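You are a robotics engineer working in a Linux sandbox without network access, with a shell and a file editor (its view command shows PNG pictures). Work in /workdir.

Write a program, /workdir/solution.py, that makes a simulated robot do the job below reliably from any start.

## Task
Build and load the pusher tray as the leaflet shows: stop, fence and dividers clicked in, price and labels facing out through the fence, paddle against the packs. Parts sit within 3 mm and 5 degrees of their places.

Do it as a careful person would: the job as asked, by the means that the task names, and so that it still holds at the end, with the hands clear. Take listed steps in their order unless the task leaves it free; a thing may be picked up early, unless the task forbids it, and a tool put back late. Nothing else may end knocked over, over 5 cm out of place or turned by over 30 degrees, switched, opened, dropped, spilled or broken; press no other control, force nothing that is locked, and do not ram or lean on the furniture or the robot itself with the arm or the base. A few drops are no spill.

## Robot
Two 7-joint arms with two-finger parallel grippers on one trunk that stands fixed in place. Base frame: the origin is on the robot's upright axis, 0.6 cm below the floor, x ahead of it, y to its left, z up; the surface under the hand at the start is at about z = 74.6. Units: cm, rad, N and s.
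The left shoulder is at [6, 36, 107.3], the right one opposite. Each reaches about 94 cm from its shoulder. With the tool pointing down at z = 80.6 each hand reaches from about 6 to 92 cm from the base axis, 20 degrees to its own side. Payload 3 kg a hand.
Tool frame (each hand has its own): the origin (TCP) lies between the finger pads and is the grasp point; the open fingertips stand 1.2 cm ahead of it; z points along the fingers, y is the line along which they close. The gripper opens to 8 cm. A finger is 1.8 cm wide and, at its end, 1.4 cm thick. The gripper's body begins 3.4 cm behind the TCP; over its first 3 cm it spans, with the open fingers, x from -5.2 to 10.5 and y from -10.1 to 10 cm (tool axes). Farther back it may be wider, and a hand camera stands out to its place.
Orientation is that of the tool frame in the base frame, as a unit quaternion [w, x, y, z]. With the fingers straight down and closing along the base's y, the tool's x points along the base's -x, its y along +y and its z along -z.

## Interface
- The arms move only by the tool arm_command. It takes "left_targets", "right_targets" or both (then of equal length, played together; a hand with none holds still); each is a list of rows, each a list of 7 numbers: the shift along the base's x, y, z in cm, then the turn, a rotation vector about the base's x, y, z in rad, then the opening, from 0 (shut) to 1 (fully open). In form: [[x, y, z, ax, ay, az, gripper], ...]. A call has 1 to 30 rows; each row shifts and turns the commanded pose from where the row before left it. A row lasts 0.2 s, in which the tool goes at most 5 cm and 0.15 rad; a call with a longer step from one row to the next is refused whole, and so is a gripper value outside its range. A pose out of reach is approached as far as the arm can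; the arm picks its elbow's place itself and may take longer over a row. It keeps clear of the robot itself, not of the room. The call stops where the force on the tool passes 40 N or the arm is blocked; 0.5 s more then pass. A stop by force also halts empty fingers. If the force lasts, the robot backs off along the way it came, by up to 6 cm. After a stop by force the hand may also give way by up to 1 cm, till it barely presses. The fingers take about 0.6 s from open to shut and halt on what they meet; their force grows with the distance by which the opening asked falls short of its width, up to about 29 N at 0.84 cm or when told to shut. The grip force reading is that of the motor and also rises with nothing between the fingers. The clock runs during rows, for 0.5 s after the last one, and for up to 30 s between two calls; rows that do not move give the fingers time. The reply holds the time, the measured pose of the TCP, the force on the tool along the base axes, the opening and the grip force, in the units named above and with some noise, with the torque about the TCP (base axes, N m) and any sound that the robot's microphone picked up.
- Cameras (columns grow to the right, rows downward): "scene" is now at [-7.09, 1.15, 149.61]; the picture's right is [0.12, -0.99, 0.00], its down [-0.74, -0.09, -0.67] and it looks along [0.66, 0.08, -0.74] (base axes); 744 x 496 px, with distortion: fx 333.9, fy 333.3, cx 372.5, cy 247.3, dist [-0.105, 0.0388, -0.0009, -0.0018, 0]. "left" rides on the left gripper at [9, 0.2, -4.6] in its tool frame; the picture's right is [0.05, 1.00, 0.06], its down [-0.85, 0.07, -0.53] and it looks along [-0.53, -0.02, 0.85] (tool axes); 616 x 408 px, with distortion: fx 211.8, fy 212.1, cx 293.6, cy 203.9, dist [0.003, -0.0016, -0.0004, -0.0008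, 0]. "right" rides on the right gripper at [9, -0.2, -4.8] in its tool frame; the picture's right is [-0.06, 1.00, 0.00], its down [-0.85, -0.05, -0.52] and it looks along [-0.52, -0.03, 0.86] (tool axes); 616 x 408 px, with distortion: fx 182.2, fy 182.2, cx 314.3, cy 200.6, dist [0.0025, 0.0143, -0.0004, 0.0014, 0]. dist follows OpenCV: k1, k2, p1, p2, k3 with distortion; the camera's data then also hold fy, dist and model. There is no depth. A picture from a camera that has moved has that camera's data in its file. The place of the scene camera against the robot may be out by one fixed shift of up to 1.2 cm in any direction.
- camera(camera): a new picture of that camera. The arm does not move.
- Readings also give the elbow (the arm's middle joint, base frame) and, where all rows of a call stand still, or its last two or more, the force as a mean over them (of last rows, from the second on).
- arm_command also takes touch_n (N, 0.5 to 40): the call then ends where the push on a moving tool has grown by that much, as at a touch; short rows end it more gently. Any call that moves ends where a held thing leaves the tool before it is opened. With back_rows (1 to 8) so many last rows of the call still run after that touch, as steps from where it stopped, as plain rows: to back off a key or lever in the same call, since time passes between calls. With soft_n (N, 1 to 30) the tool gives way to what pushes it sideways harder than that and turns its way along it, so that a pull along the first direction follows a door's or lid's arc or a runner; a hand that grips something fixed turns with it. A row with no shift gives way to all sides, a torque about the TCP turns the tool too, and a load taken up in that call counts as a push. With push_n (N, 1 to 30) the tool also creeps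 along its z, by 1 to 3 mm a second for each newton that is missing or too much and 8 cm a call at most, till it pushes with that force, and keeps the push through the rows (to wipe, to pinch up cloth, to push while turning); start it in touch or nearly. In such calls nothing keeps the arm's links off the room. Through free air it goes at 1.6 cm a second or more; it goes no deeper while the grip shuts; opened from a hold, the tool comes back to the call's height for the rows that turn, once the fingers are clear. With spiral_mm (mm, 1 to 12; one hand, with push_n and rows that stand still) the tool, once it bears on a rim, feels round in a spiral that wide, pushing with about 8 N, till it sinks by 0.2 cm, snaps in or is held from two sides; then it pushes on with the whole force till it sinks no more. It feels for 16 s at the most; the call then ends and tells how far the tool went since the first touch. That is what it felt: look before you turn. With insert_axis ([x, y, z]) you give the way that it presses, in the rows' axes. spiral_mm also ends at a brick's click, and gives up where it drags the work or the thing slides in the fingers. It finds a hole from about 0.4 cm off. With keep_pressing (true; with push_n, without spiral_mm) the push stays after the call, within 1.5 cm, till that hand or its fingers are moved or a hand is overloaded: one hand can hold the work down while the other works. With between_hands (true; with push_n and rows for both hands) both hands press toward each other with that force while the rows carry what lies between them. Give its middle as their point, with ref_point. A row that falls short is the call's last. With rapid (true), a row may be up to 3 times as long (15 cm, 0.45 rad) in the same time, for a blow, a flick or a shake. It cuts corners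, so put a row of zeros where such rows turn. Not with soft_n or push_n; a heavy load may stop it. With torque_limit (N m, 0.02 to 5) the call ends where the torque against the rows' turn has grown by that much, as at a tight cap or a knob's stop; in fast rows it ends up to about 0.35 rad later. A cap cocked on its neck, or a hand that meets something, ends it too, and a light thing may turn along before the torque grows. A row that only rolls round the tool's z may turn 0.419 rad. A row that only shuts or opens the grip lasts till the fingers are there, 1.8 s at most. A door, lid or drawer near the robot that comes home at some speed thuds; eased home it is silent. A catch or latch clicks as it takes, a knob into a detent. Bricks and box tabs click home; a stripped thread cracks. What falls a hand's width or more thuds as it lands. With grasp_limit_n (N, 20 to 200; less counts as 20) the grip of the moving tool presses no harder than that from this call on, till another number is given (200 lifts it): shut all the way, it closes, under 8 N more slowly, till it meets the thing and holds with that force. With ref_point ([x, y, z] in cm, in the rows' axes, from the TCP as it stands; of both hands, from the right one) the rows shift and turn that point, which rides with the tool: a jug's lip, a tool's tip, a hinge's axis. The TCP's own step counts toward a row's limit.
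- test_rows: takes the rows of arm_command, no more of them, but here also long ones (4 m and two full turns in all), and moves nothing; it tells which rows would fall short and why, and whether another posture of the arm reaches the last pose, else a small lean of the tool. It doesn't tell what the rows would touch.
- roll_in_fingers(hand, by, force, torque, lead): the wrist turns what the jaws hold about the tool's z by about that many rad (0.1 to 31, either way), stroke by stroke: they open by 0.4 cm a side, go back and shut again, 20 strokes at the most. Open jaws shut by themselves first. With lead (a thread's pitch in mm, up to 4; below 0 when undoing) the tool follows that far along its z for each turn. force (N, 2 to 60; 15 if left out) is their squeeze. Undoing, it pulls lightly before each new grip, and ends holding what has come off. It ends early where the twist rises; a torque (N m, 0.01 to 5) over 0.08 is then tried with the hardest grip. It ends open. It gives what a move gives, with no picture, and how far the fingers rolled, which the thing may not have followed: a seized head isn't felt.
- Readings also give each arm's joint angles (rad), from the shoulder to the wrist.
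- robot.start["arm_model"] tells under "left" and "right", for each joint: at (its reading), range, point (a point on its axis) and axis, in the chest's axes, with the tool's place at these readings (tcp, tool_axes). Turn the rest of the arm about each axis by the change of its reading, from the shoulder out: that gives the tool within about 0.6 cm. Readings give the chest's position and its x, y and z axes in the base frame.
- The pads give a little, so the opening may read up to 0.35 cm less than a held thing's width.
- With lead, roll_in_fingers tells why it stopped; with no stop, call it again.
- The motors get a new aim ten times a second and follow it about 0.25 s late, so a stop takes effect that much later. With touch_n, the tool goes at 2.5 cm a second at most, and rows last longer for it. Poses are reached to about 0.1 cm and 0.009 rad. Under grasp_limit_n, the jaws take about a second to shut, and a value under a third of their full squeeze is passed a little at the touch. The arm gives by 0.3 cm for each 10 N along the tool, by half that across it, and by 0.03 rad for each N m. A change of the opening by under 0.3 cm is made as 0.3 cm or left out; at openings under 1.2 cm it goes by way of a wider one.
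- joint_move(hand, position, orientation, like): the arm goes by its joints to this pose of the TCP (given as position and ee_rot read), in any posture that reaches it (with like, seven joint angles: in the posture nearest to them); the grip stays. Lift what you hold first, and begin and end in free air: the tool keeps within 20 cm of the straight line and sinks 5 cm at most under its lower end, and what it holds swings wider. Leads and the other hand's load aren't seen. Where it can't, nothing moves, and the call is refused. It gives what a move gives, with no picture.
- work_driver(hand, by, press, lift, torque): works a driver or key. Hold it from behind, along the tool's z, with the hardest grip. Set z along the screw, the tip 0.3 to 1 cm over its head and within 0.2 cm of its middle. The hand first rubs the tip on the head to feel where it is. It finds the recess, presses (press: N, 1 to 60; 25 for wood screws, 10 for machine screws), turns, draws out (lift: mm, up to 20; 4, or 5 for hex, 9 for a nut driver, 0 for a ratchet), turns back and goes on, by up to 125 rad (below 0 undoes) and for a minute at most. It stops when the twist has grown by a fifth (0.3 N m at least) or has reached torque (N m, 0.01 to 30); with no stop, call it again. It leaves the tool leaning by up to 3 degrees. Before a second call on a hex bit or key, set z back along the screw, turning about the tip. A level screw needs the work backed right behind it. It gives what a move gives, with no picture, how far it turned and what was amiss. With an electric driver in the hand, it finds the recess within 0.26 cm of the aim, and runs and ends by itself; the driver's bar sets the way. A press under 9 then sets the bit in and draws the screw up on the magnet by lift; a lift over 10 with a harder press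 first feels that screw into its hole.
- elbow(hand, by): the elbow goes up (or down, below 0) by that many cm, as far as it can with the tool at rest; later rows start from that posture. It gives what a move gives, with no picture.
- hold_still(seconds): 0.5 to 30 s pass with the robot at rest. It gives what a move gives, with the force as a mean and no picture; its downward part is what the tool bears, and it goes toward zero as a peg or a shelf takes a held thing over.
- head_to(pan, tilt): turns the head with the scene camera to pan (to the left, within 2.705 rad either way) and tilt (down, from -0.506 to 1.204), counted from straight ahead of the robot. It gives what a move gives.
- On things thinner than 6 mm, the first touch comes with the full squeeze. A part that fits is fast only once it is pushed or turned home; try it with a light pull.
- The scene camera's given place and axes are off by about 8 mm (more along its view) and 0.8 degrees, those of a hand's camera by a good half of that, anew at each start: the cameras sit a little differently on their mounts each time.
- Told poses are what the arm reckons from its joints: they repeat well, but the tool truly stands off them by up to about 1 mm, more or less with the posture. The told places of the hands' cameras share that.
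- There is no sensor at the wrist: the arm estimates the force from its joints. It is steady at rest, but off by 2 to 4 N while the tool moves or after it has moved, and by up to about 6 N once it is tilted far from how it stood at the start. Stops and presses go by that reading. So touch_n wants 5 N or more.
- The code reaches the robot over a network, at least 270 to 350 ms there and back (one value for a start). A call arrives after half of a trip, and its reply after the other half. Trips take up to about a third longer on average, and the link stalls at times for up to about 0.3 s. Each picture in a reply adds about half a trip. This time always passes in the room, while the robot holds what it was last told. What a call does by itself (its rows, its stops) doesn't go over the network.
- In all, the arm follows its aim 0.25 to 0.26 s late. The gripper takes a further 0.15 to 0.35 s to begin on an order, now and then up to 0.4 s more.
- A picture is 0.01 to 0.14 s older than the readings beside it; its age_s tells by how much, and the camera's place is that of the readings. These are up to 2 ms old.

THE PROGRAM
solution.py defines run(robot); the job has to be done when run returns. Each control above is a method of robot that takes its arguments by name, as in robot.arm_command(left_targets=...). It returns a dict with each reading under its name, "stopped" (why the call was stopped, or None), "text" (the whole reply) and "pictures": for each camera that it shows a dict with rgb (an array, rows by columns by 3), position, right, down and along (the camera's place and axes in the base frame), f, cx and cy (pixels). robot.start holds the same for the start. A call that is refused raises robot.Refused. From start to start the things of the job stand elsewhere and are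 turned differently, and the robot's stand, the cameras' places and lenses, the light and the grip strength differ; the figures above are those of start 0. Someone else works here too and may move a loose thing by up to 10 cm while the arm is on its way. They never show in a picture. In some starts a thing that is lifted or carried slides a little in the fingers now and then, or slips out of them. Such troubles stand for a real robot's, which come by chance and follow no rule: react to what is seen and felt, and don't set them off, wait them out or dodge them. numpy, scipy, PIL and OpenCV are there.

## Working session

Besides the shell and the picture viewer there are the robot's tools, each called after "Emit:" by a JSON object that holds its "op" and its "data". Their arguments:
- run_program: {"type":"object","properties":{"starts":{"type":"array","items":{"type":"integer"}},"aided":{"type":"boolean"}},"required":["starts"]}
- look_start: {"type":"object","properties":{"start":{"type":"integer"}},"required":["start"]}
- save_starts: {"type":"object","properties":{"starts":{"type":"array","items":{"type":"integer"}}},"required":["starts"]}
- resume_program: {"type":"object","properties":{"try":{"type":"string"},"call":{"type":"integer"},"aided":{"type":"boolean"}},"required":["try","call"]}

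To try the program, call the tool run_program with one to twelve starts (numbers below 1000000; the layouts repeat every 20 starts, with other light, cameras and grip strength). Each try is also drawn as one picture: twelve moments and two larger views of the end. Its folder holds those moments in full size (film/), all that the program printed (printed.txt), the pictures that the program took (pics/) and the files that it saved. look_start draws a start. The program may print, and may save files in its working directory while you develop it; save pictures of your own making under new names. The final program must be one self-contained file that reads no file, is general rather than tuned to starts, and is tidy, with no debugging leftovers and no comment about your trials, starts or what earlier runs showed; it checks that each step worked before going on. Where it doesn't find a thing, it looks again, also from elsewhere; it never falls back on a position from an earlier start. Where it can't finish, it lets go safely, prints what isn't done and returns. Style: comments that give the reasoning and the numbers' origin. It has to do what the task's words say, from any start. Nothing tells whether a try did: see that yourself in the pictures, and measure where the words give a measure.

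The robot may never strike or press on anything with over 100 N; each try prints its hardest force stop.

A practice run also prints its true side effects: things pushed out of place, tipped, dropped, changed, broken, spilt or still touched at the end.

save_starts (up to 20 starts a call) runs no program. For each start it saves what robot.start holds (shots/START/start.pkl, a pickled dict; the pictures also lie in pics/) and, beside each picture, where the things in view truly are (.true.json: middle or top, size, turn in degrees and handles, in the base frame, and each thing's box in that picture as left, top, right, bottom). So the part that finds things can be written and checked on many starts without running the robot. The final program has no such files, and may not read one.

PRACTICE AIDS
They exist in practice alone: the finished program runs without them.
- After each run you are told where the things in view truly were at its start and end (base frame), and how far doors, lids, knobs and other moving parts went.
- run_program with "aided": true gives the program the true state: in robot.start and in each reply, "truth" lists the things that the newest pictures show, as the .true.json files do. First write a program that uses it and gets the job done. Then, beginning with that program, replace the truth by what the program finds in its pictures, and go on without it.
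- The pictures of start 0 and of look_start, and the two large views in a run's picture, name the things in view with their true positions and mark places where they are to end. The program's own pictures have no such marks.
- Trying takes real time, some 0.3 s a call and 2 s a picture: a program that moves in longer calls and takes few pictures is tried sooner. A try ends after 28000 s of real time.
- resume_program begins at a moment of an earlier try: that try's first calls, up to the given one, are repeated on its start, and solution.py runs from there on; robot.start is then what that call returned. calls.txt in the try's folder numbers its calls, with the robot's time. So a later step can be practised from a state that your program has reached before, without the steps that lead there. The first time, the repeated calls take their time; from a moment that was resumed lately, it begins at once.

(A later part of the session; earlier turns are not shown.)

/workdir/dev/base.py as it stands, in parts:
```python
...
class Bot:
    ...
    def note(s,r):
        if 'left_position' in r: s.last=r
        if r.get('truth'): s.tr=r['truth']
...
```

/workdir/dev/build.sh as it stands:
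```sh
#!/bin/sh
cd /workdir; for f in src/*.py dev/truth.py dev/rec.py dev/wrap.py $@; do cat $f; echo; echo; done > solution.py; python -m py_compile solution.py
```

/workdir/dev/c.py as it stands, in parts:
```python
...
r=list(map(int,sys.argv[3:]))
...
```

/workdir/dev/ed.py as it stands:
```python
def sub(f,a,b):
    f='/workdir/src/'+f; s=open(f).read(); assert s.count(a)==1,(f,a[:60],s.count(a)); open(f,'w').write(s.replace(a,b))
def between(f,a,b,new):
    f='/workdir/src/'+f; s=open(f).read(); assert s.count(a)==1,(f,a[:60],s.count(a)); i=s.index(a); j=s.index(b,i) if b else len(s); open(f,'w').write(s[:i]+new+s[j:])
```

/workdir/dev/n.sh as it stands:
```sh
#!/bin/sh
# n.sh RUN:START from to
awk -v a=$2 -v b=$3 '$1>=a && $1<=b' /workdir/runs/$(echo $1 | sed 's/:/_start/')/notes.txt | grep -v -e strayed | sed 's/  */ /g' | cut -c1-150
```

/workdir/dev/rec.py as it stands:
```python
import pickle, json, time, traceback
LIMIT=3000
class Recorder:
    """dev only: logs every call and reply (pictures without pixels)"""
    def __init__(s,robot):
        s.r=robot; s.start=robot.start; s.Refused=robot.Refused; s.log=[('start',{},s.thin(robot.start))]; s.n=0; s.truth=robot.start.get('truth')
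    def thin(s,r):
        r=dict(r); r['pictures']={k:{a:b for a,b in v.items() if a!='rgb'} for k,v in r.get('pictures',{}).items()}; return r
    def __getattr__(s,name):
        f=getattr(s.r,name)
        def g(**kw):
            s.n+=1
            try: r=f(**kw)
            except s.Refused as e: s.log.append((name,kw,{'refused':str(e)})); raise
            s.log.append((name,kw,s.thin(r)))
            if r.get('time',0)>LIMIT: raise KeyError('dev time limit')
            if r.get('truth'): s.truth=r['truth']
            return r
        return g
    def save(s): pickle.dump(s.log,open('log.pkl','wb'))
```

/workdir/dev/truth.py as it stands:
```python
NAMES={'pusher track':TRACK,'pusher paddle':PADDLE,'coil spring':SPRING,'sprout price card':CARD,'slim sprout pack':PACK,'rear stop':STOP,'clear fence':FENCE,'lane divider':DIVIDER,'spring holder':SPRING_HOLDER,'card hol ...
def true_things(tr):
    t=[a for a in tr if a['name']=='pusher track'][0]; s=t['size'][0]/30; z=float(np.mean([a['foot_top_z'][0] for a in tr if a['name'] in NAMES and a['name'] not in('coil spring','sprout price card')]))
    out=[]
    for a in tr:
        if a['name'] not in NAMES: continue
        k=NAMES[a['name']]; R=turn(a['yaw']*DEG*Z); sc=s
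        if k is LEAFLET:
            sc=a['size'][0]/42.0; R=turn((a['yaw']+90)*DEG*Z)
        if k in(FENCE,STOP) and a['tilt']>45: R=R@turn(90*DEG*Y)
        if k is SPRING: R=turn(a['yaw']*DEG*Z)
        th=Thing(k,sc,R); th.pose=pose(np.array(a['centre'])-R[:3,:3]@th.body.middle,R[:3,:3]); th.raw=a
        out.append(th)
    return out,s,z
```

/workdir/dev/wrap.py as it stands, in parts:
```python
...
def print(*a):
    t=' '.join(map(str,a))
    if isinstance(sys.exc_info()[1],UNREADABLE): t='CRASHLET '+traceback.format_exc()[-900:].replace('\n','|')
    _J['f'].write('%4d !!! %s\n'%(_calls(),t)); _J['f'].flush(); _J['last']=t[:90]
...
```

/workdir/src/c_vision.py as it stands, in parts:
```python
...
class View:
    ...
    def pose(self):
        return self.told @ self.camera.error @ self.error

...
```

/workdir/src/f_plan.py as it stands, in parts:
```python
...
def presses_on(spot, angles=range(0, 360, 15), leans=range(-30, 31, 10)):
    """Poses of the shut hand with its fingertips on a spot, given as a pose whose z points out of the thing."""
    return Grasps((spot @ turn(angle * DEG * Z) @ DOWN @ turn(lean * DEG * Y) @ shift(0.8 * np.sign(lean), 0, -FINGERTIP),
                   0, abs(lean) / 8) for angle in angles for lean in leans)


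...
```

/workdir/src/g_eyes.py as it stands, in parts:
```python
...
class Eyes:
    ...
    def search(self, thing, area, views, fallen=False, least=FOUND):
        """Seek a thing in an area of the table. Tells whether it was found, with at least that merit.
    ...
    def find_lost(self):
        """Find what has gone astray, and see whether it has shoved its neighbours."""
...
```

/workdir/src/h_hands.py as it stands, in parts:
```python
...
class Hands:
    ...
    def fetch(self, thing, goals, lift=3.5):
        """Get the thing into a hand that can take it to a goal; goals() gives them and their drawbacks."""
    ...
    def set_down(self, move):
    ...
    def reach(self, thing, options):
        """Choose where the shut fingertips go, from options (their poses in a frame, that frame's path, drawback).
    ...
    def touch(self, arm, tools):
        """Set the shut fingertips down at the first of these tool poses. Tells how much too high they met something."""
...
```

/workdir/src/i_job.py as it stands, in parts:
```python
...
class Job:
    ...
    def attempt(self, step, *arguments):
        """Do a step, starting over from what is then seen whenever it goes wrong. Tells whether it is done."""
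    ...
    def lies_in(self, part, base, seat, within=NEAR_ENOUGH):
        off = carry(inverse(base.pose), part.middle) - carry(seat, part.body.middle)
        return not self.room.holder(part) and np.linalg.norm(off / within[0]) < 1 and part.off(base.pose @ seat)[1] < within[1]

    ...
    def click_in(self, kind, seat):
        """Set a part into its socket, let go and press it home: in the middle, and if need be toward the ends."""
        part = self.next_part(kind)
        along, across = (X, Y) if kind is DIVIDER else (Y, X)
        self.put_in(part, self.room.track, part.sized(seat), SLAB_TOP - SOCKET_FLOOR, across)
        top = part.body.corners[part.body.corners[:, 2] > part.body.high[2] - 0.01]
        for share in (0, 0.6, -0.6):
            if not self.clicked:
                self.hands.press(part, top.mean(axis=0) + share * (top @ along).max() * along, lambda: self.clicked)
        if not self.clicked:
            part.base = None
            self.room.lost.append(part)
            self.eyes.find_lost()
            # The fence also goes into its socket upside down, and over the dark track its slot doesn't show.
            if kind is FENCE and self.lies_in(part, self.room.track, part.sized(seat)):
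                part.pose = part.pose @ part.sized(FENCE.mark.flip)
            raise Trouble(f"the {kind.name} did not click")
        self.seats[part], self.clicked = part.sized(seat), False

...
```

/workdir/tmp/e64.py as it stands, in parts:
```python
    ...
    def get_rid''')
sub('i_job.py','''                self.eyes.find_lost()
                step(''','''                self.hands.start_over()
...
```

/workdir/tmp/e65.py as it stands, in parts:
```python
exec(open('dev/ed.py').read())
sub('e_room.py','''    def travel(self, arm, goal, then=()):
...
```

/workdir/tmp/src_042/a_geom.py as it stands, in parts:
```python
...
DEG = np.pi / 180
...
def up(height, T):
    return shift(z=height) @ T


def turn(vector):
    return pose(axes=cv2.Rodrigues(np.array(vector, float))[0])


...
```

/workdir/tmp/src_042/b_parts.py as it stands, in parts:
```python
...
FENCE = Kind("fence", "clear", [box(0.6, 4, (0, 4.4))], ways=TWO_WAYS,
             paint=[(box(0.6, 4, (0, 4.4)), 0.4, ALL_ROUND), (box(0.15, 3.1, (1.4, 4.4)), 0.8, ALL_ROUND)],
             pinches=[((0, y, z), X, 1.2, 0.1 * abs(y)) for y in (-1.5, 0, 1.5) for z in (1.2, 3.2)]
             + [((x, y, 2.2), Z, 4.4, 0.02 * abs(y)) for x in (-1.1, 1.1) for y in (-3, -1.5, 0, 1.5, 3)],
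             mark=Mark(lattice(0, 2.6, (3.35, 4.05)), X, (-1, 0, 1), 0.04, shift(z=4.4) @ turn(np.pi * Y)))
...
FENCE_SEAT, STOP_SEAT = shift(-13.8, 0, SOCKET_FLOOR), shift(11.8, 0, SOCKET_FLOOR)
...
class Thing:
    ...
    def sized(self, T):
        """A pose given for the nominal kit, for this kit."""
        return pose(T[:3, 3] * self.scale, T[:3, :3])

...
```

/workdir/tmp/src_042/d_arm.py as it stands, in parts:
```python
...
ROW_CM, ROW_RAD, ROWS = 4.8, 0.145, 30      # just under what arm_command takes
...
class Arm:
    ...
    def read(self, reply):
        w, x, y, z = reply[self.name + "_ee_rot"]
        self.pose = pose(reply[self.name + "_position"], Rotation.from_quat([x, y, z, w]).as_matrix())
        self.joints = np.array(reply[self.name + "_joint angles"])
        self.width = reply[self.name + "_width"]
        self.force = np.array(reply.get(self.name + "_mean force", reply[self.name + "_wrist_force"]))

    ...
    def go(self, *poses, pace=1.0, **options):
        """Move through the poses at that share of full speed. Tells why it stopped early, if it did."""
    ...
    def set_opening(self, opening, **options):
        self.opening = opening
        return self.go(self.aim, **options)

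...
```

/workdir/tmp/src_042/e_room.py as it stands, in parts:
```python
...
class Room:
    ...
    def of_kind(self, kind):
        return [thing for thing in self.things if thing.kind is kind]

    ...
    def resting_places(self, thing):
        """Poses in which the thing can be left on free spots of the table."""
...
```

Emit:
{"op": "run_program", "data": {"starts": [241,243,246], "aided": true}}

```text
start 241: the program ran to its end; ended at 1046 s after 435 calls; force stops 0; side effects: none; picture: runs/046_start241/film.png
truly, at the start (base frame, cm): pusher track middle [44.3, -5.5, 74.1], turned -81.0 degrees; pusher paddle middle [63.8, -25.8, 76.7], turned -41.0 degrees; coil spring middle [41.6, -30.0, 75.1], turned 99.0 degrees; sprout price card middle [44.5, 21.4, 76.2], turned -74.0 degrees; slim sprout pack middle [56.7, 20.3, 77.8], turned 26.0 degrees; slim sprout pack middle [27.0, -22.2, 77.8], turned -92.0 degrees; slim sprout pack middle [54.1, 33.5, 77.8], turned -99.0 degrees; rear stop middle [52.4, -30.6, 73.9], turned 73.0 degrees; clear fence middle [38.5, 20.0, 73.7], turned 10.0 degrees; lane divider middle [27.5, -4.1, 75.8], turned -95.0 degrees; lane divider middle [32.4, -12.5, 75.8], turned -88.0 degrees; leaflet middle [74.7, 6.3, 85.7], turned -97.0 degrees; card holder middle [44.4, 21.3, 73.9], turned -74.0 degrees; spring holder middle [41.6, -30.0, 73.9], turned -81.0 degrees
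truly, at the end (base frame, cm): pusher track middle [44.5, -5.5, 74.1], turned -82.0 degrees; pusher paddle middle [63.8, -25.8, 76.7], turned -41.0 degrees; coil spring middle [41.6, -30.0, 75.1], turned 99.0 degrees; sprout price card middle [44.5, 21.4, 76.2], turned -74.0 degrees; slim sprout pack middle [56.7, 20.3, 77.8], turned 26.0 degrees; slim sprout pack middle [27.0, -22.2, 77.8], turned -92.0 degrees; slim sprout pack middle [54.1, 33.5, 77.8], turned -99.0 degrees; rear stop middle [52.4, -30.6, 73.9], turned 73.0 degrees; clear fence middle [41.2, 13.1, 73.7], turned 9.0 degrees; lane divider middle [27.5, -4.1, 75.8], turned -95.0 degrees; lane divider middle [32.4, -12.5, 75.8], turned -88.0 degrees; card holder middle [44.4, 21.3, 73.9], turned -74.0 degrees; leaflet middle [74.7, 6.3, 85.7], turned -97.0 degrees
CRASH Traceback (most recent call last):|  File "solution.py", line 2542, in run|    try:

start 243: the program ran to its end; ended at 1053 s after 381 calls; force stops 0; side effects: none; picture: runs/046_start243/film.png
truly, at the start (base frame, cm): pusher track middle [72.9, -3.4, 75.6], turned 102.0 degrees; pusher paddle middle [83.4, -32.8, 78.4], turned 178.0 degrees; coil spring middle [62.7, -25.3, 76.7], turned -81.0 degrees; sprout price card middle [79.2, 40.5, 77.9], turned 66.0 degrees; slim sprout pack middle [79.9, 24.1, 79.7], turned -103.0 degrees; slim sprout pack middle [70.6, 23.8, 79.7], turned 140.0 degrees; slim sprout pack middle [53.2, -30.7, 79.7], turned -132.0 degrees; rear stop middle [63.5, -39.6, 75.5], turned -93.0 degrees; clear fence middle [56.6, 22.9, 75.2], turned -40.0 degrees; lane divider middle [48.9, 7.1, 77.5], turned -88.0 degrees; lane divider middle [55.2, -4.2, 77.5], turned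 -90.0 degrees; spring holder middle [62.7, -25.3, 75.5], turned -82.0 degrees; card holder middle [79.4, 40.4, 75.5], turned 66.0 degrees; leaflet middle [99.1, 1.6, 87.1], turned -95.0 degrees
truly, at the end (base frame, cm): pusher track middle [72.9, -3.4, 75.6], turned 102.0 degrees; pusher paddle middle [83.4, -32.8, 78.4], turned 178.0 degrees; coil spring middle [62.7, -25.3, 76.7], turned -81.0 degrees; sprout price card middle [79.2, 40.5, 77.9], turned 66.0 degrees; slim sprout pack middle [79.9, 24.1, 79.7], turned -103.0 degrees; slim sprout pack middle [92.5, 33.6, 79.7], turned 0.0 degrees; slim sprout pack middle [53.2, -30.7, 79.7], turned -132.0 degrees; rear stop middle [63.5, -39.6, 75.5], turned -93.0 degrees; clear fence middle [55.5, 23.3, 75.2], turned -39.0 degrees; lane divider middle [48.9, 7.1, 77.5], turned -88.0 degrees; lane divider middle [55.2, -4.2, 77.5], turned -90.0 degrees; spring holder middle [62.7, -25.3, 75.5], turned -82.0 degrees
CRASH Traceback (most recent call last):|  File "solution.py", line 2542, in run|    try:

start 246: the program ran to its end; ended at 1180 s after 431 calls; force stops 0; side effects: none; picture: runs/046_start246/film.png
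truly, at the start (base frame, cm): pusher track middle [56.0, 1.2, 75.1], turned -81.0 degrees; pusher paddle middle [59.6, -26.7, 77.9], turned 53.0 degrees; coil spring middle [45.4, -30.8, 76.2], turned 90.0 degrees; sprout price card middle [52.7, 25.9, 77.4], turned -92.0 degrees; slim sprout pack middle [60.3, 24.8, 79.1], turned 93.0 degrees; slim sprout pack middle [34.5, -29.5, 79.1], turned -90.0 degrees; slim sprout pack middle [53.0, 39.8, 79.1], turned -60.0 degrees; rear stop middle [59.2, -36.0, 74.9], turned 40.0 degrees; clear fence middle [36.3, 19.7, 74.7], turned 153.0 degrees; lane divider middle [37.0, -9.1, 76.9], turned -95.0 degrees; lane divider middle [43.7, -0.3, 76.9], turned -85.0 degrees; card holder middle [52.5, 25.9, 74.9], turned -92.0 degrees; leaflet middle [81.0, 5.5, 87.1], turned -93.0 degrees; spring holder middle [45.4, -30.8, 74.9], turned -90.0 degrees
truly, at the end (base frame, cm): pusher track middle [56.0, 1.2, 75.1], turned -81.0 degrees; pusher paddle middle [59.6, -26.7, 77.9], turned 53.0 degrees; coil spring middle [45.4, -30.8, 76.2], turned 90.0 degrees; sprout price card middle [52.7, 25.9, 77.4], turned -92.0 degrees; slim sprout pack middle [60.3, 24.8, 79.1], turned 93.0 degrees; slim sprout pack middle [34.5, -29.5, 79.1], turned -90.0 degrees; slim sprout pack middle [53.0, 39.8, 79.1], turned -60.0 degrees; rear stop middle [59.2, -36.0, 74.9], turned 40.0 degrees; clear fence middle [44.2, 18.0, 74.7], turned 153.0 degrees; lane divider middle [37.0, -9.1, 76.9], turned -95.0 degrees; lane divider middle [43.8, -0.8, 76.9], turned -85.0 degrees; card holder middle [52.5, 25.9, 74.9], turned -92.0 degrees; leaflet middle [81.0, 5.5, 87.1], turned -93.0 degrees
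CRASH Traceback (most recent call last):|  File "solution.py", line 2542, in run|    try:
```

```bash
cd /workdir && sh dev/n.sh 046:241 45 125 | grep -v weigh | cut -c1-120 | tail -22; tail -2 runs/046_start241/notes.txt | cut -c1-700;  sh dev/n.sh 046:246 45 110 | grep -v weigh | cut -c1-120 | tail -12
```

```text
 54 133 touch 0.01 0.05 0.11
 55 135 nudged fence 4.00 0.00 1.30 0.60 4.30
 57 !!! Trouble: there is no way to take the fence to its place as it lies
 69 157 search fence sup 0.61 mer 0.86 err(-0.03 0.02 -0.09|180 t90) 
 69 157 confirm card holder sup 0.92 moved 0.03 0.3 err(-0.03 0.01 -0.08|180 t0) 0.92 0.00
 69 157 reach fence 39.07
 77 189 touch 0.03 0.01 0.16
 78 192 nudged fence 4.00 0.00 0.20 2.80 5.00
 80 !!! Trouble: there is no way to take the fence to its place as it lies
 92 215 search fence sup 0.65 mer 0.88 err(-0.06 -0.01 -0.10|180 t90) 
 92 215 confirm track sup 0.88 moved 0.01 0.0 err(-0.02 -0.04 -0.08|0 t0) 0.94 0.00
 92 215 confirm divider sup 0.72 moved 0.06 0.1 err(-0.09 -0.06 -0.07|0 t0) 0.85 0.00
 92 215 reach fence 39.74
 100 249 touch 0.03 0.08 0.14
 101 253 nudged fence 8.00 0.00 -4.50 -0.10 5.60
 103 !!! Trouble: there is no way to take the fence to its place as it lies
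 115 275 search fence sup 0.61 mer 0.86 err(-0.01 0.02 -0.07|180 t90) 
 115 275 confirm track sup 0.86 moved 0.02 0.0 err(-0.02 -0.01 -0.07|0 t0) 0.93 0.00
 115 275 confirm card holder sup 0.86 moved 0.03 0.1 err(-0.02 0.04 -0.08|180 t0) 0.90 0.00
 115 275 reach fence 49.66
 123 309 touch 0.04 0.05 0.09
 124 312 nudged fence 4.00 0.00 0.50 -2.60 7.20
 419 !!! CRASH Traceback (most recent call last):|  File "solution.py", line 2542, in run|    try: _run(_J['r'])|         ~~~~^^^^^^^^^|  File "solution.py", line 2555, in _run|    f.pose=f.pose@f.sized(FENCE.mark.flip); room.lost.append(f); eyes.find_lost(); note('READ',f,f,f.pose[2,2])|                                                                                   ~~~~^^^^^^^^^^^^^^^^^^^^^^^^|  File "solution.py", line 2529, in note|    if seen: s+=' sup %.2f'%seen.support+(' mer %.2f'%seen.merit if what=='search' else ' moved %.2f %.1f'%(seen.off(thing.pose)[0],seen.off(thing.pose)[1]/DEG))+_err(seen)|                            ^^^^^^^^^^^^|AttributeError: 'Thing' object has no attrib
 419  1046 END                    294.39
 67 155 search fence sup 0.67 mer 0.83 err(-0.15 -0.01 -0.03|180 t90) 
 67 155 confirm card holder sup 0.84 moved 0.07 0.1 err(0.08 0.01 -0.04|180 t0) 0.91 0.00
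 67 155 reach fence 27.97
 76 199 touch -0.04 -0.05 0.05
 77 202 nudged fence 4.00 0.00 0.60 1.70 5.30
 79 !!! Trouble: there is no way to take the fence to its place as it lies
 90 221 search fence sup 0.72 mer 0.87 err(-0.11 -0.00 -0.05|180 t90) 
 90 221 confirm card holder sup 0.86 moved 0.04 0.3 err(0.06 -0.03 -0.05|180 t0) 0.92 0.00
 90 221 reach fence 28.44
 98 265 touch -0.06 0.06 0.07
 99 271 nudged fence 20.00 0.00 1.90 2.00 5.70
 101 !!! Trouble: there is no way to take the fence to its place as it lies
```

```bash
cd /workdir && sed -n '/def resting_places/,/^    def [a-z_]*(self, [a-z]*, [a-z]*, /p' src/e_room.py | head -34; cat tmp/t53.py
```

```text
    def resting_places(self, thing):
        """Poses in which the thing can be left on free spots of the table."""
        if thing.kind is CARD:      # it can't be picked off the bare table
            return [holder.pose @ way @ thing.sized(CARD_IN_HOLDER) for holder in self.of_kind(CARD_HOLDER) for way in TWO_WAYS]
        spots = grid(self.footing.mean(axis=0), 40, 60, 1.5).reshape(-1, 3)
        spots = spots[self.overhang(spots) < -1.5]
        room = np.min([t.gap(spots) for t in self.things], axis=0)
        rests = thing.kind.rests[:{PADDLE: 3, FENCE: 3, STOP: 3, PACK: 2, DIVIDER: 2}.get(thing.kind, 1)]
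        rests += [PADDLE_TOPPLING] * (thing.kind is PADDLE and bool(thing.pose[2, 2] < 0.3))
        places = []
        for _ in range(12):
            spot = spots[room.argmax()]
            room[np.linalg.norm(spots - spot, axis=1) < 10] = 0
            places += [thing.resting(rest, spot, angle) for rest in rests for angle in np.arange(0, 360, 30) * DEG]
        return [T for T, gap in zip(places, self.gaps_at(thing, places)) if gap > 2]

    def crowding(self, thing, place):
        """How much the thing would hinder a hand, 10 cm wide to each side, at the other parts."""
        middle = carry(place, thing.body.middle)
        return sum(max(0, 17 - t.gap(middle)) / 2 for t in self.things
                   if t is not thing and t.kind in (TRACK, PADDLE, SPRING, FENCE, STOP, CARD, DIVIDER))

    def gaps_to(self, things, centres, radii):
exec(open('/workdir/dev/lib.py').read())
r=Replay('041:232'); 
for kind,seat,step in((PADDLE,PADDLE_ENTRY,'fit_paddle'),(SPRING,None,'fit_spring'),(FENCE,FENCE_SEAT,'click_in'),(STOP,STOP_SEAT,'click_in'),(DIVIDER,DIVIDER_SEATS[0],'put_holder_back'),(PACK,PACK_SEATS[0],'load_front_pack')):
    if len(sys.argv)>1 and kind.name not in sys.argv[1:]: continue
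    n=[int(l.split()[0]) for l in open(r.d+'/notes.txt') if 'STEP' in l and step in l][0]
    for i,rest in enumerate(kind.rests):
        R=r.at(n,st=[s for s in r.states if s[1]<=n][-1]); p=[t for t in R.of_kind(kind)][0]; p.base=None
        goal=R.track.pose@p.sized(seat) if seat is not None else R.of_kind(PADDLE)[0].pose@p.sized(SPRING_IN_PADDLE)
        spots=grid(R.footing.mean(0),15,30,1.5).reshape(-1,3); spots=spots[R.overhang(spots)<-1]; sp=spots[np.min([t.gap(spots) for t in R.things if t is not p],0).argmax()]
        o=[]
        for ang in(0.3,2.2):
            p.pose=p.resting(rest,sp,ang); t0=time.time()
            m=plan(R,p,[goal@w for w in kind.ways],0,R.movable_for(p)); o.append('%.0f'%plan.cost[0] if m else '--')
        print(kind.name,i,rest[2,:3],o,flush=True)
```

```bash
cd /workdir && cat > tmp/fen.py <<'EOF'
def _run(robot):
    job=Job(robot); room=job.room; eyes=job.eyes; hands=job.hands
    job.attempt(job.survey)
    f=room.of_kind(FENCE)[0]
    def stand():
        hands.set_down(hands.fetch(f,lambda:([T@f.sized(FENCE.mark.flip) for T in room.resting_places(f) if T[2,2]>.9],0)))
    job.attempt(stand)
    f.pose=f.pose@f.sized(FENCE.mark.flip); room.lost.append(f); eyes.find_lost(); note('READ',f,None,f.pose[2,2])
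    # now pretend that it was misread
    if f.pose[2,2]<0: f.pose=f.pose@f.sized(FENCE.mark.flip)
    job.attempt(job.click_in,FENCE,FENCE_SEAT); job.attempt(job.finish); print('end',f in job.seats)
EOF
sh dev/build.sh tmp/fen.py
```

```text
(no output)
```

Emit:
{"op": "run_program", "data": {"starts": [241,243,246], "aided": true}}

```text
start 241: the program ran to its end; ended at 754 s after 386 calls; force stops 1, the hardest at 103 N; side effects: none; picture: runs/047_start241/film.png
truly, at the start (base frame, cm): pusher track middle [44.3, -5.5, 74.1], turned -81.0 degrees; pusher paddle middle [63.8, -25.8, 76.7], turned -41.0 degrees; coil spring middle [41.6, -30.0, 75.1], turned 99.0 degrees; sprout price card middle [44.5, 21.4, 76.2], turned -74.0 degrees; slim sprout pack middle [56.7, 20.3, 77.8], turned 26.0 degrees; slim sprout pack middle [27.0, -22.2, 77.8], turned -92.0 degrees; slim sprout pack middle [54.1, 33.5, 77.8], turned -99.0 degrees; rear stop middle [52.4, -30.6, 73.9], turned 73.0 degrees; clear fence middle [38.5, 20.0, 73.7], turned 10.0 degrees; lane divider middle [27.5, -4.1, 75.8], turned -95.0 degrees; lane divider middle [32.4, -12.5, 75.8], turned -88.0 degrees; leaflet middle [74.7, 6.3, 85.7], turned -97.0 degrees; card holder middle [44.4, 21.3, 73.9], turned -74.0 degrees; spring holder middle [41.6, -30.0, 73.9], turned -81.0 degrees
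truly, at the end (base frame, cm): pusher track middle [44.4, -5.4, 74.1], turned -81.0 degrees; pusher paddle middle [63.8, -25.8, 76.7], turned -41.0 degrees; coil spring middle [41.6, -30.0, 75.1], turned 99.0 degrees; sprout price card middle [44.5, 21.4, 76.2], turned -74.0 degrees; slim sprout pack middle [56.7, 20.3, 77.8], turned 26.0 degrees; slim sprout pack middle [27.0, -22.2, 77.8], turned -92.0 degrees; slim sprout pack middle [54.1, 33.5, 77.8], turned -99.0 degrees; rear stop middle [52.4, -30.6, 73.9], turned 73.0 degrees; clear fence middle [42.2, 7.8, 75.9], turned -81.0 degrees; lane divider middle [27.5, -4.1, 75.8], turned -95.0 degrees; lane divider middle [32.4, -12.5, 75.8], turned -88.0 degrees; plum middle [47.5, 89.7, 76.1], turned 81.0 degrees
end True

start 243: the program ran to its end; ended at 588 s after 294 calls; force stops 0; side effects: none; picture: runs/047_start243/film.png
truly, at the start (base frame, cm): pusher track middle [72.9, -3.4, 75.6], turned 102.0 degrees; pusher paddle middle [83.4, -32.8, 78.4], turned 178.0 degrees; coil spring middle [62.7, -25.3, 76.7], turned -81.0 degrees; sprout price card middle [79.2, 40.5, 77.9], turned 66.0 degrees; slim sprout pack middle [79.9, 24.1, 79.7], turned -103.0 degrees; slim sprout pack middle [70.6, 23.8, 79.7], turned 140.0 degrees; slim sprout pack middle [53.2, -30.7, 79.7], turned -132.0 degrees; rear stop middle [63.5, -39.6, 75.5], turned -93.0 degrees; clear fence middle [56.6, 22.9, 75.2], turned -40.0 degrees; lane divider middle [48.9, 7.1, 77.5], turned -88.0 degrees; lane divider middle [55.2, -4.2, 77.5], turned -90.0 degrees; spring holder middle [62.7, -25.3, 75.5], turned -82.0 degrees; card holder middle [79.4, 40.4, 75.5], turned 66.0 degrees; leaflet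 middle [99.1, 1.6, 87.1], turned -95.0 degrees
truly, at the end (base frame, cm): pusher track middle [72.9, -3.4, 75.6], turned 102.0 degrees; pusher paddle middle [83.4, -32.8, 78.4], turned 178.0 degrees; coil spring middle [62.7, -25.3, 76.7], turned -81.0 degrees; sprout price card middle [79.2, 40.5, 77.9], turned 66.0 degrees; slim sprout pack middle [79.9, 24.1, 79.7], turned -103.0 degrees; slim sprout pack middle [70.6, 23.8, 79.7], turned 140.0 degrees; slim sprout pack middle [53.2, -30.7, 79.7], turned -132.0 degrees; rear stop middle [63.5, -39.6, 75.5], turned -93.0 degrees; clear fence middle [75.9, -17.8, 77.6], turned -78.0 degrees; lane divider middle [48.9, 7.1, 77.5], turned -88.0 degrees; lane divider middle [55.2, -4.2, 77.5], turned -90.0 degrees
end True

start 246: the program ran to its end; ended at 597 s after 289 calls; force stops 0; side effects: none; picture: runs/047_start246/film.png
truly, at the start (base frame, cm): pusher track middle [56.0, 1.2, 75.0], turned -81.0 degrees; pusher paddle middle [54.9, 23.1, 77.6], turned -163.0 degrees; coil spring middle [46.2, -29.4, 76.0], turned 101.0 degrees; sprout price card middle [64.3, -20.4, 77.1], turned 144.0 degrees; slim sprout pack middle [63.9, 21.8, 78.8], turned 75.0 degrees; slim sprout pack middle [33.5, -24.2, 78.8], turned -109.0 degrees; slim sprout pack middle [56.5, 40.0, 78.8], turned -112.0 degrees; rear stop middle [38.9, -44.7, 74.8], turned 65.0 degrees; clear fence middle [41.5, 17.5, 74.6], turned 130.0 degrees; lane divider middle [35.1, -0.3, 76.7], turned -78.0 degrees; lane divider middle [40.9, -7.3, 76.7], turned -75.0 degrees; card holder middle [64.4, -20.3, 74.8], turned 144.0 degrees; spring holder middle [46.2, -29.4, 74.8], turned -79.0 degrees; leaflet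 middle [81.0, 5.5, 87.3], turned -93.0 degrees
truly, at the end (base frame, cm): pusher track middle [56.0, 1.2, 75.0], turned -80.0 degrees; pusher paddle middle [54.9, 23.1, 77.6], turned -163.0 degrees; coil spring middle [46.2, -29.4, 76.0], turned 101.0 degrees; sprout price card middle [64.3, -20.4, 77.1], turned 144.0 degrees; slim sprout pack middle [63.9, 21.8, 78.8], turned 75.0 degrees; slim sprout pack middle [33.5, -24.2, 78.8], turned -109.0 degrees; slim sprout pack middle [56.5, 40.0, 78.8], turned -112.0 degrees; rear stop middle [38.9, -44.7, 74.8], turned 65.0 degrees; clear fence middle [53.7, 14.8, 76.9], turned 100.0 degrees; lane divider middle [35.1, -0.3, 76.7], turned -78.0 degrees; lane divider middle [40.9, -7.3, 76.7], turned -75.0 degrees
end True
```

```bash
cd /workdir && grep -h READ runs/047*/notes.txt; cat > tmp/t65.py <<'EOF'
import pickle,numpy as np,glob,sys,re
for d in sorted(glob.glob('runs/0*')):
    if int(d[5:8])<int(sys.argv[1]): continue
    try: log=[l for l in pickle.load(open(d+'/log.pkl','rb')) if l[0]!='test_rows']
    except: continue
    L=open(d+'/notes.txt').read().splitlines()
    for n,l in enumerate(log):
        m=re.search(r'limit at (\d+)',str(l[2].get('stopped')))
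        if m and int(m.group(1))>int(sys.argv[2]):
            nx=next((x for x in L if x.split()[0].isdigit() and int(x.split()[0])>=n),'')
            print(d[5:],n,l[0],m.group(1),l[2]['stopped'][:18],{k:v for k,v in l[1].items() if k in('touch_n',)},' '.join(nx.split())[:70])
EOF
python tmp/t65.py 30 46; sh dev/n.sh 047:241 60 390 | grep -v -e weigh -e confirm -e reach| cut -c1-110 | head -60
```

```text
 114   278 READ     fence         -1.00
 126   297 READ     fence         -1.00
 110   277 READ     fence         -1.00
032_start6 6 arm_command 47 stopped in row 25  {} 7 1597 t pack sup 0.00 moved 0.00 0.0 err(-4.81 0.86 0.03|180 t90) 5.8
042_start241 660 arm_command 51 stopped in row 3 ( {'touch_n': 6} 660 1295 touch -0.02 -0.06 0.21
047_start241 244 arm_command 103 stopped in row 1 ( {} 244 517 pressed fence 0.00 -1.50 -2.20 8.80 0.02 0.12 0.11
 64 150 load fence sup 0.80 moved 0.07 1.2 err(-0.03 -0.01 -0.05|119 t89) 0.79 0.00
 68 159 down fence 0.02
 72 167 plan fence 1.71 -1.00 1.00 0.00
 81 192 grip fence 0.00 1.17 1.17 0.01 -0.01 -0.13
 90 211 load fence sup 0.78 moved 0.09 1.1 err(0.01 0.02 -0.14|90 t180) 0.78 0.00
 96 224 down fence 0.00
 112 252 search fence sup 0.57 mer 0.70 err(-0.03 -0.01 -0.11|90 t180) 
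 114 278 READ fence -1.00
 114 278 STEP click_in 80.52
 114 278 plan fence 0.61 -1.00 1.00 0.00
 125 304 grip fence 0.00 1.17 1.17 0.05 0.02 0.06
 132 318 load fence sup 0.79 moved 0.08 0.4 err(-0.08 -0.07 -0.07|90 t180) 0.79 0.77
 142 336 lower fence 0.00 0.03 0.05 0.01 1.00
 151 353 touch -0.11 0.03 0.13
 158 360 pressed fence 0.00 -9.20 -7.90 33.00 0.04 0.14 -0.02
 164 371 touch 0.05 0.01 0.14
 171 378 pressed fence 0.00 -11.50 -10.30 32.60 0.01 0.03 -0.01
 177 389 touch 0.03 0.00 0.11
 184 396 pressed fence 0.00 -8.30 -9.70 34.90 0.01 0.05 0.00
 197 418 search fence sup 0.67 mer 0.62 err(-0.06 -0.05 -0.15|89 t180) 
 205 !!! Trouble: the fence did not click
 206 450 plan fence 0.99 -1.00 1.00 0.00
 217 474 grip fence 0.00 1.17 1.17 -0.03 -0.00 0.03
 222 481 load fence sup 0.82 moved 0.04 0.1 err(0.01 0.02 -0.08|90 t180) 0.82 0.77
 232 499 lower fence 0.00 -0.05 0.04 0.03 1.00
 240 512 touch 0.02 -0.02 0.09
 244 517 pressed fence 0.00 -1.50 -2.20 8.80 0.02 0.12 0.11
 251 532 touch -0.02 0.02 0.11
 258 539 pressed fence 0.00 -9.00 -8.60 31.20 0.02 0.13 -0.01
 264 550 touch 0.01 0.04 0.09
 271 557 pressed fence 0.00 -9.20 -9.10 34.20 0.02 0.11 0.01
 284 579 search fence sup 0.64 mer 0.61 err(-0.08 -0.03 -0.10|89 t180) 
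 292 !!! Trouble: the fence did not click
 293 610 plan fence 9.16 1.00 0.00 0.00
 300 626 grip fence 0.00 1.17 1.17 -0.01 -0.02 0.00
 303 628 refused 35.18 16.29 82.44
 311 646 load fence sup 0.77 moved 0.42 0.7 err(0.07 -0.05 0.12|120 t90) 0.76 0.00
 315 655 down fence 0.22
 320 664 plan fence 2.94 -1.00 1.00 0.00
 330 688 grip fence 0.00 1.17 1.17 -0.03 0.01 -0.03
 339 705 load fence sup 0.74 moved 0.08 0.4 err(-0.02 0.01 -0.13|0 t0) 0.74 0.70
 350 726 lower fence 0.00 0.05 0.02 0.15 1.00
 359 741 touch 0.00 0.13 0.25
 363 746 pressed fence 1.00 -4.60 -4.00 15.90 -0.01 -0.05 -0.14
 365 748 STEP finish 125.55
 367 !!! end True
 367 754 END 125.57
```

```bash
cd /workdir && cat dev/c.py; python dev/c.py 047:241 r 238 246 | cut -c1-250;  python dev/c.py 047:241 l 238 246 | cut -c1-250; python - <<'EOF'
import pickle
for d,ns in(('047_start241',[244]),('042_start241',[570,660,895]),('044_start217',[128])):
    log=[l for l in pickle.load(open('/workdir/runs/'+d+'/log.pkl','rb')) if l[0]!='test_rows']
    for n in ns:
        s='left' if 'left_targets' in log[n][1] else 'right'
        print(d,n,s,log[n][2]['stopped'],log[n][2].get('heard'))
        for m in range(n-3,n+1): r=log[m][2]; print('  ',m,round(r['time'],1),r[s+'_position'],r[s+'_wrist_force'],r[s+'_width'],r[s+'_grip_force'],r[s+'_joint angles'])
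EOF
```

```text
# c.py RUN:START hand from to
import pickle,sys,glob,numpy as np
np.set_printoptions(precision=2,suppress=True,linewidth=170)
d='/workdir/runs/'+sys.argv[1].replace(':','_start'); h={'l':'left','r':'right'}[sys.argv[2]]
calls=[l for l in pickle.load(open(d+'/log.pkl','rb')) if l[0]!='test_rows']
r=list(map(int,sys.argv[3:]))
for a,b in zip(r[::2],r[1::2]):
  for i in range(a,min(b+1,len(calls))):
    n,kw,x=calls[i]
    if n=='camera': print(i,'cam',kw['camera']); continue
    if 'refused' in x: print(i,n,x); continue
    if kw.get('hand',h)!=h or n=='arm_command' and h+'_targets' not in kw: continue
    print(i,n[:5],len(kw.get(h+'_targets',[])),x['time'],np.array(x[h+'_position']),'w',x[h+'_width'],'g',x[h+'_grip_force'],'F',np.array(x[h+'_wrist_force']),(x['stopped'] or '')[22:60],x.get('heard') or '')
238 arm_c 6 508.6 [42.18  7.7  79.54] w 0.0 g 28.4 F [ 1.4 -0.5  0.3]  
239 arm_c 11 510.7 [42.19  7.83 79.25] w 0.0 g 28.2 F [-0.3 -0.5  0.7] t hand): the force on the tool changed 
240 arm_c 8 512.4 [42.2   7.78 79.23] w 0.0 g 28.7 F [-0.1 -0.3  0. ] t hand): the force on the tool changed 
241 arm_c 1 513.4 [42.21  7.8  79.24] w 0.0 g 28.9 F [-0.5 -1.3  3.4]  
242 arm_c 1 514.4 [42.21  7.81 79.24] w 0.0 g 28.4 F [-1.7 -2.6  8.1]  
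243 arm_c 1 515.5 [42.2   7.83 79.24] w 0.0 g 28.6 F [-3.1 -3.9 14.7]  
244 arm_c 1 516.7 [42.22  7.9  79.34] w 0.03 g 0.0 F [-1.5 -2.2  8.8] t hand): the force on the tool passed  
245 arm_c 2 518.0 [42.19  7.67 80.11] w 0.0 g 0.1 F [-1.2  1.4 -1.6]  
246 arm_c 3 519.4 [42.24  7.75 85.7 ] w 0.0 g 0.0 F [-1.6 -1.6 -1.9]  
047_start241 244 right stopped in row 1 (right hand): the force on the tool passed its limit at 103 N (the readings are from after the stop); the commanded pose is now the measured one None
   241 513.4 [42.21, 7.8, 79.24] [-0.5, -1.3, 3.4] 0.0 28.9 [0.819, 0.532, 0.056, 2.138, -0.072, 0.469, -2.37]
   242 514.4 [42.21, 7.81, 79.24] [-1.7, -2.6, 8.1] 0.0 28.4 [0.819, 0.534, 0.058, 2.136, -0.072, 0.469, -2.37]
   243 515.5 [42.2, 7.83, 79.24] [-3.1, -3.9, 14.7] 0.0 28.6 [0.819, 0.534, 0.058, 2.135, -0.072, 0.471, -2.368]
   244 516.7 [42.22, 7.9, 79.34] [-1.5, -2.2, 8.8] 0.03 0.0 [0.815, 0.532, 0.061, 2.135, -0.07, 0.473, -2.37]
042_start241 570 left stopped in row 1 (left hand): the force on the tool passed its limit at 40 N (the readings are from after the stop); the commanded pose is now the measured one None
   567 1125.0 [42.52, 7.72, 79.62] [-0.4, 0.7, 4.0] 0.0 28.1 [0.623, 0.33, 0.031, 2.51, 0.009, 0.298, 1.047]
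   568 1127.0 [42.5, 7.79, 79.26] [-0.3, -0.5, 3.2] 0.0 29.0 [0.63, 0.339, 0.024, 2.513, 0.003, 0.281, 1.059]
   569 1128.4 [42.5, 7.77, 79.26] [0.2, -1.0, 3.7] 0.0 28.7 [0.63, 0.34, 0.024, 2.513, 0.003, 0.281, 1.059]
   570 1129.7 [42.51, 7.78, 79.26] [-2.1, 0.2, 6.3] 0.0 0.1 [0.632, 0.34, 0.024, 2.513, 0.003, 0.281, 1.059]
042_start241 660 left stopped in row 3 (left hand): the force on the tool passed its limit at 51 N (the readings are from after the stop); the commanded pose is now the measured one None
   657 1290.0 [42.6, 7.8, 79.55] [0.0, -0.7, 1.4] 0.0 28.7 [0.616, 0.332, 0.035, 2.512, 0.007, 0.288, 1.044]
   658 1291.8 [42.6, 7.79, 79.26] [0.9, -1.4, 3.5] 0.0 28.9 [0.618, 0.34, 0.035, 2.512, 0.007, 0.281, 1.044]
   659 1293.4 [42.6, 7.69, 79.29] [0.1, -0.8, 1.7] 0.0 28.3 [0.623, 0.342, 0.031, 2.51, 0.005, 0.283, 1.054]
   660 1295.1 [42.62, 7.7, 79.32] [-1.4, -1.2, 1.1] 0.0 0.2 [0.627, 0.34, 0.028, 2.51, 0.002, 0.283, 1.056]
042_start241 895 left stopped in row 4 (left hand): the force on the tool passed its limit at 40 N (the readings are from after the stop); the commanded pose is now the measured one None
   892 1711.6 [42.92, 7.72, 81.65] [0.3, -1.1, 2.9] 0.0 26.7 [0.602, 0.276, 0.047, 2.512, 0.014, 0.349, 1.028]
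   893 1714.0 [42.82, 7.51, 79.62] [1.9, -0.4, 3.1] 0.0 26.3 [0.651, 0.335, 0.007, 2.505, 0.035, 0.29, 1.019]
   894 1715.9 [42.83, 7.59, 79.29] [0.0, -1.1, 2.4] 0.0 26.6 [0.651, 0.346, 0.007, 2.503, 0.035, 0.283, 1.018]
   895 1717.5 [42.82, 7.59, 79.43] [0.9, -0.9, 1.6] 0.0 0.1 [0.642, 0.342, 0.016, 2.506, 0.047, 0.278, 1.016]
044_start217 128 left stopped in row 7 (left hand): the force on the tool passed its limit at 40 N (the readings are from after the stop); the commanded pose is now the measured one None
   125 381.5 [38.03, 62.0, 109.95] [-2.5, -0.4, 0.2] 0.0 32.5 [-0.661, -0.435, -0.019, 2.442, -0.005, 1.134, -0.075]
   126 384.1 [64.91, 30.65, 82.24] [-0.3, 1.8, 2.6] 0.0 32.6 [0.035, 0.497, 0.047, 2.112, 0.209, 0.464, -1.155]
   127 386.3 [64.86, 30.63, 80.33] [-2.8, 1.2, 2.2] 0.0 32.7 [0.03, 0.541, 0.054, 2.105, 0.213, 0.429, -1.162]
   128 388.5 [64.87, 30.64, 79.89] [-3.1, 0.6, 2.2] 0.0 0.0 [0.03, 0.552, 0.054, 2.103, 0.213, 0.417, -1.162]
```

```bash
cd /workdir && cat > tmp/e.py <<'EOF'
exec(open('dev/ed.py').read())
sub('i_job.py','self.lies_in(part, self.room.track, part.sized(seat)):\n                part.pose','self.lies_in(part, self.room.track, part.sized(seat), (1.5, 30 * DEG)):\n                part.pose')
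EOF
python tmp/e.py; cat > tmp/spike.py <<'EOF'
def _run(robot):
    job=Job(robot); room=job.room; eyes=job.eyes; hands=job.hands
    job.attempt(job.survey)
    f=room.of_kind(FENCE)[0]
    def stand():
        hands.set_down(hands.fetch(f,lambda:([T@f.sized(FENCE.mark.flip) for T in room.resting_places(f) if T[2,2]>.9],0)))
    job.attempt(stand)
    f.pose=f.pose@f.sized(FENCE.mark.flip)
    job.attempt(job.put_in,f,room.track,f.sized(FENCE_SEAT),0.6,X)
    arm,tools=hands.reach(f,[(presses_on(pose((0,0,f.body.high[2]))),[f.pose],0)])
    hands.touch(arm,tools); T0=arm.pose; arm.go(up(1,arm.aim))
    rng=np.random.default_rng(1); res=collections.defaultdict(list)
    for rnd in range(6):
        for name,op,lean in(('shut',0,0),('ajar',0.3,0),('lean',0,4)):
            arm.go(up(1,T0)); arm.set_opening(1.5); arm.set_opening(op)
            for k in range(14):
                T=pose(f.pose[:3,:3]@[rng.normal()*.1,rng.uniform(-2.4,2.4),0])@T0@turn(lean*DEG*Y)
                arm.go(up(.4,T))
                st=arm.go(up(-.75,T),pace=.12/ROW_CM)
                res[name].append(st.split('limit at ')[1].split()[0] if st and 'limit at' in st else '')
                arm.go(up(.5,T))
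                if st: arm.set_opening(1.5); arm.set_opening(op)
    print(str({k:(len(v),[x for x in v if x]) for k,v in res.items()}))
EOF
sh dev/build.sh tmp/spike.py
```

```text
(no output)
```

Emit:
{"op": "run_program", "data": {"starts": [241], "aided": true}}

```text
start 241: the program ran to its end; ended at 1707 s after 996 calls; force stops 27, the hardest at 88 N; side effects: the hand isn't clear of pt fence; picture: runs/048_start241/film.png
truly, at the start (base frame, cm): pusher track middle [44.3, -5.5, 74.1], turned -81.0 degrees; pusher paddle middle [63.8, -25.8, 76.7], turned -41.0 degrees; coil spring middle [41.6, -30.0, 75.1], turned 99.0 degrees; sprout price card middle [44.5, 21.4, 76.2], turned -74.0 degrees; slim sprout pack middle [56.7, 20.3, 77.8], turned 26.0 degrees; slim sprout pack middle [27.0, -22.2, 77.8], turned -92.0 degrees; slim sprout pack middle [54.1, 33.5, 77.8], turned -99.0 degrees; rear stop middle [52.4, -30.6, 73.9], turned 73.0 degrees; clear fence middle [38.5, 20.0, 73.7], turned 10.0 degrees; lane divider middle [27.5, -4.1, 75.8], turned -95.0 degrees; lane divider middle [32.4, -12.5, 75.8], turned -88.0 degrees; leaflet middle [74.7, 6.3, 85.7], turned -97.0 degrees; card holder middle [44.4, 21.3, 73.9], turned -74.0 degrees; spring holder middle [41.6, -30.0, 73.9], turned -81.0 degrees
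truly, at the end (base frame, cm): 
{'shut': (84, ['42', '40', '46', '40']), 'ajar': (84, ['40', '46']), 'lean': (84, ['40', '
```

```bash
cd /workdir && tail -2 runs/048_start241/notes.txt | cut -c1-400; python - <<'EOF'
import pickle,re,numpy as np
log=[l for l in pickle.load(open('/workdir/runs/048_start241/log.pkl','rb')) if l[0]!='test_rows']
F=[]
for n,l in enumerate(log):
    if n<130 or l[0]!='arm_command': continue
    s='left' if 'left_targets' in l[1] else 'right'; r=l[2]
    if 'limit' in str(r['stopped']): print(n,re.findall(r'\d+',r['stopped']),len(l[1][s+'_targets']),r[s+'_position'],r[s+'_wrist_force'],end=' | ')
    elif len(l[1][s+'_targets'])>8: F.append(np.linalg.norm(r[s+'_wrist_force']))
print(np.percentile(F,[0,10,50,90,100]))
EOF
```

```text
 988 !!! {'shut': (84, ['42', '40', '46', '40']), 'ajar': (84, ['40', '46']), 'lean': (84, ['40', '40'])}
 988  1707 END                    76.18
199 ['1', '47'] 1 [42.33, 7.96, 79.3] [-1.0, -0.4, -0.2] | 200 ['11', '42'] 19 [43.38, 7.91, 79.26] [-0.4, 0.1, -0.3] | 231 ['1', '53'] 1 [43.11, 8.11, 79.26] [-2.3, -0.6, -1.1] | 238 ['5', '40'] 10 [42.02, 7.89, 79.27] [-0.8, 0.9, -1.2] | 278 ['1', '40'] 1 [44.11, 8.17, 79.29] [-1.7, 0.7, 0.4] | 320 ['1', '40'] 1 [40.04, 7.66, 79.32] [0.0, 2.0, 1.4] | 321 ['16', '40'] 16 [41.16, 7.81, 79.24] [-1.4, -1.9, -0.6] | 364 ['1', '40'] 1 [43.48, 8.13, 79.23] [-0.8, -1.6, 1.2] | 412 ['1', '40'] 1 [40.74, 7.78, 79.31] [-0.8, -0.4, 3.5] | 460 ['1', '40'] 1 [41.84, 7.93, 79.24] [-2.4, -0.1, -0.4] | 461 ['18', '46'] 20 [43.37, 8.2, 79.26] [-2.3, -1.6, 5.5] | 501 ['1', '40'] 1 [42.95, 8.12, 79.26] [-1.5, -0.4, 0.0] | 543 ['1', '73'] 1 [43.55, 8.1, 79.3] [-0.5, -0.5, 0.0] | 544 ['9', '40'] 9 [43.81, 8.5, 79.29] [-0.1, -0.4, 1.5] | 587 ['1', '47'] 1 [41.44, 7.85, 79.26] [-1.0, 1.7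, -1.9] | 626 ['1', '69'] 1 [43.26, 7.94, 79.26] [-0.8, 0.4, -0.9] | 659 ['1', '40'] 1 [43.28, 8.13, 79.27] [-1.0, -0.8, -0.3] | 661 ['1', '88'] 1 [43.44, 8.27, 79.24] [0.6, -0.4, -0.7] | 695 ['1', '40'] 1 [40.42, 7.77, 79.25] [-0.9, 0.1, -1.6] | 750 ['2', '40'] 10 [43.88, 8.27, 79.26] [-0.7, -1.0, -1.5] | 781 ['1', '40'] 1 [42.78, 7.98, 79.26] [-0.9, -0.3, -1.5] | 782 ['10', '46'] 10 [43.35, 8.27, 79.25] [-0.4, -0.8, -0.5] | 826 ['10', '40'] 10 [41.39, 7.95, 79.28] [-1.3, -1.2, 3.3] | 866 ['1', '40'] 1 [41.53, 7.88, 79.27] [-1.9, -0.1, -0.3] | 905 ['1', '40'] 1 [42.17, 7.69, 79.27] [-0.6, 0.8, 0.9] | 941 ['1', '86'] 1 [43.64, 8.24, 79.26] [-1.3, 0.6, 1.5] | 980 ['1', '40'] 1 [41.11, 8.02, 79.26] [-1.7, 0.0, 2.5] | [ 0.78102497 18.55135357 24.24231704 30.77454664 36.0521844 ]
```

```bash
cd /workdir && python tmp/t65.py 11 0 | grep -v -e 04[2-8]_start241 -e nudged | cut -c1-170; cat runs/0[1-4]*/notes.txt | grep -c " pressed "; grep -h -i -B1 -A1 "limit" runs/035_*/calls.txt | head
```

```text
012_start10 366 arm_command 40 stopped in row 1 ( {} 366 708 pressed divider 0.00 -1.30 -1.40 4.40 0.03 0.03 0.21
020_start6 5 arm_command 40 stopped in row 3 ( {'touch_n': 6} 5 695 touch 0.04 0.06 0.02
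020_start6 6 arm_command 40 stopped in row 25  {} 6 !!! CRASH Traceback (most recent call last):| File "solution.py", li
022_start6 5 arm_command 40 stopped in row 3 ( {'touch_n': 6} 5 695 touch 0.07 0.01 0.05
032_start6 6 arm_command 47 stopped in row 25  {} 7 1597 t pack sup 0.00 moved 0.00 0.0 err(-4.81 0.86 0.03|180 t90) 5.8
033_start2 674 arm_command 43 stopped in row 2 ( {} 676 1630 grip pack 0.00 0.00 4.50 0.08 -0.04 0.01
033_start7 591 arm_command 40 stopped in row 5 ( {'touch_n': 6} 593 1337 touch 0.04 -0.01 0.14
044_start217 128 arm_command 40 stopped in row 7 ( {'touch_n': 6} 129 390 touch 0.03 0.03 0.11
417
```

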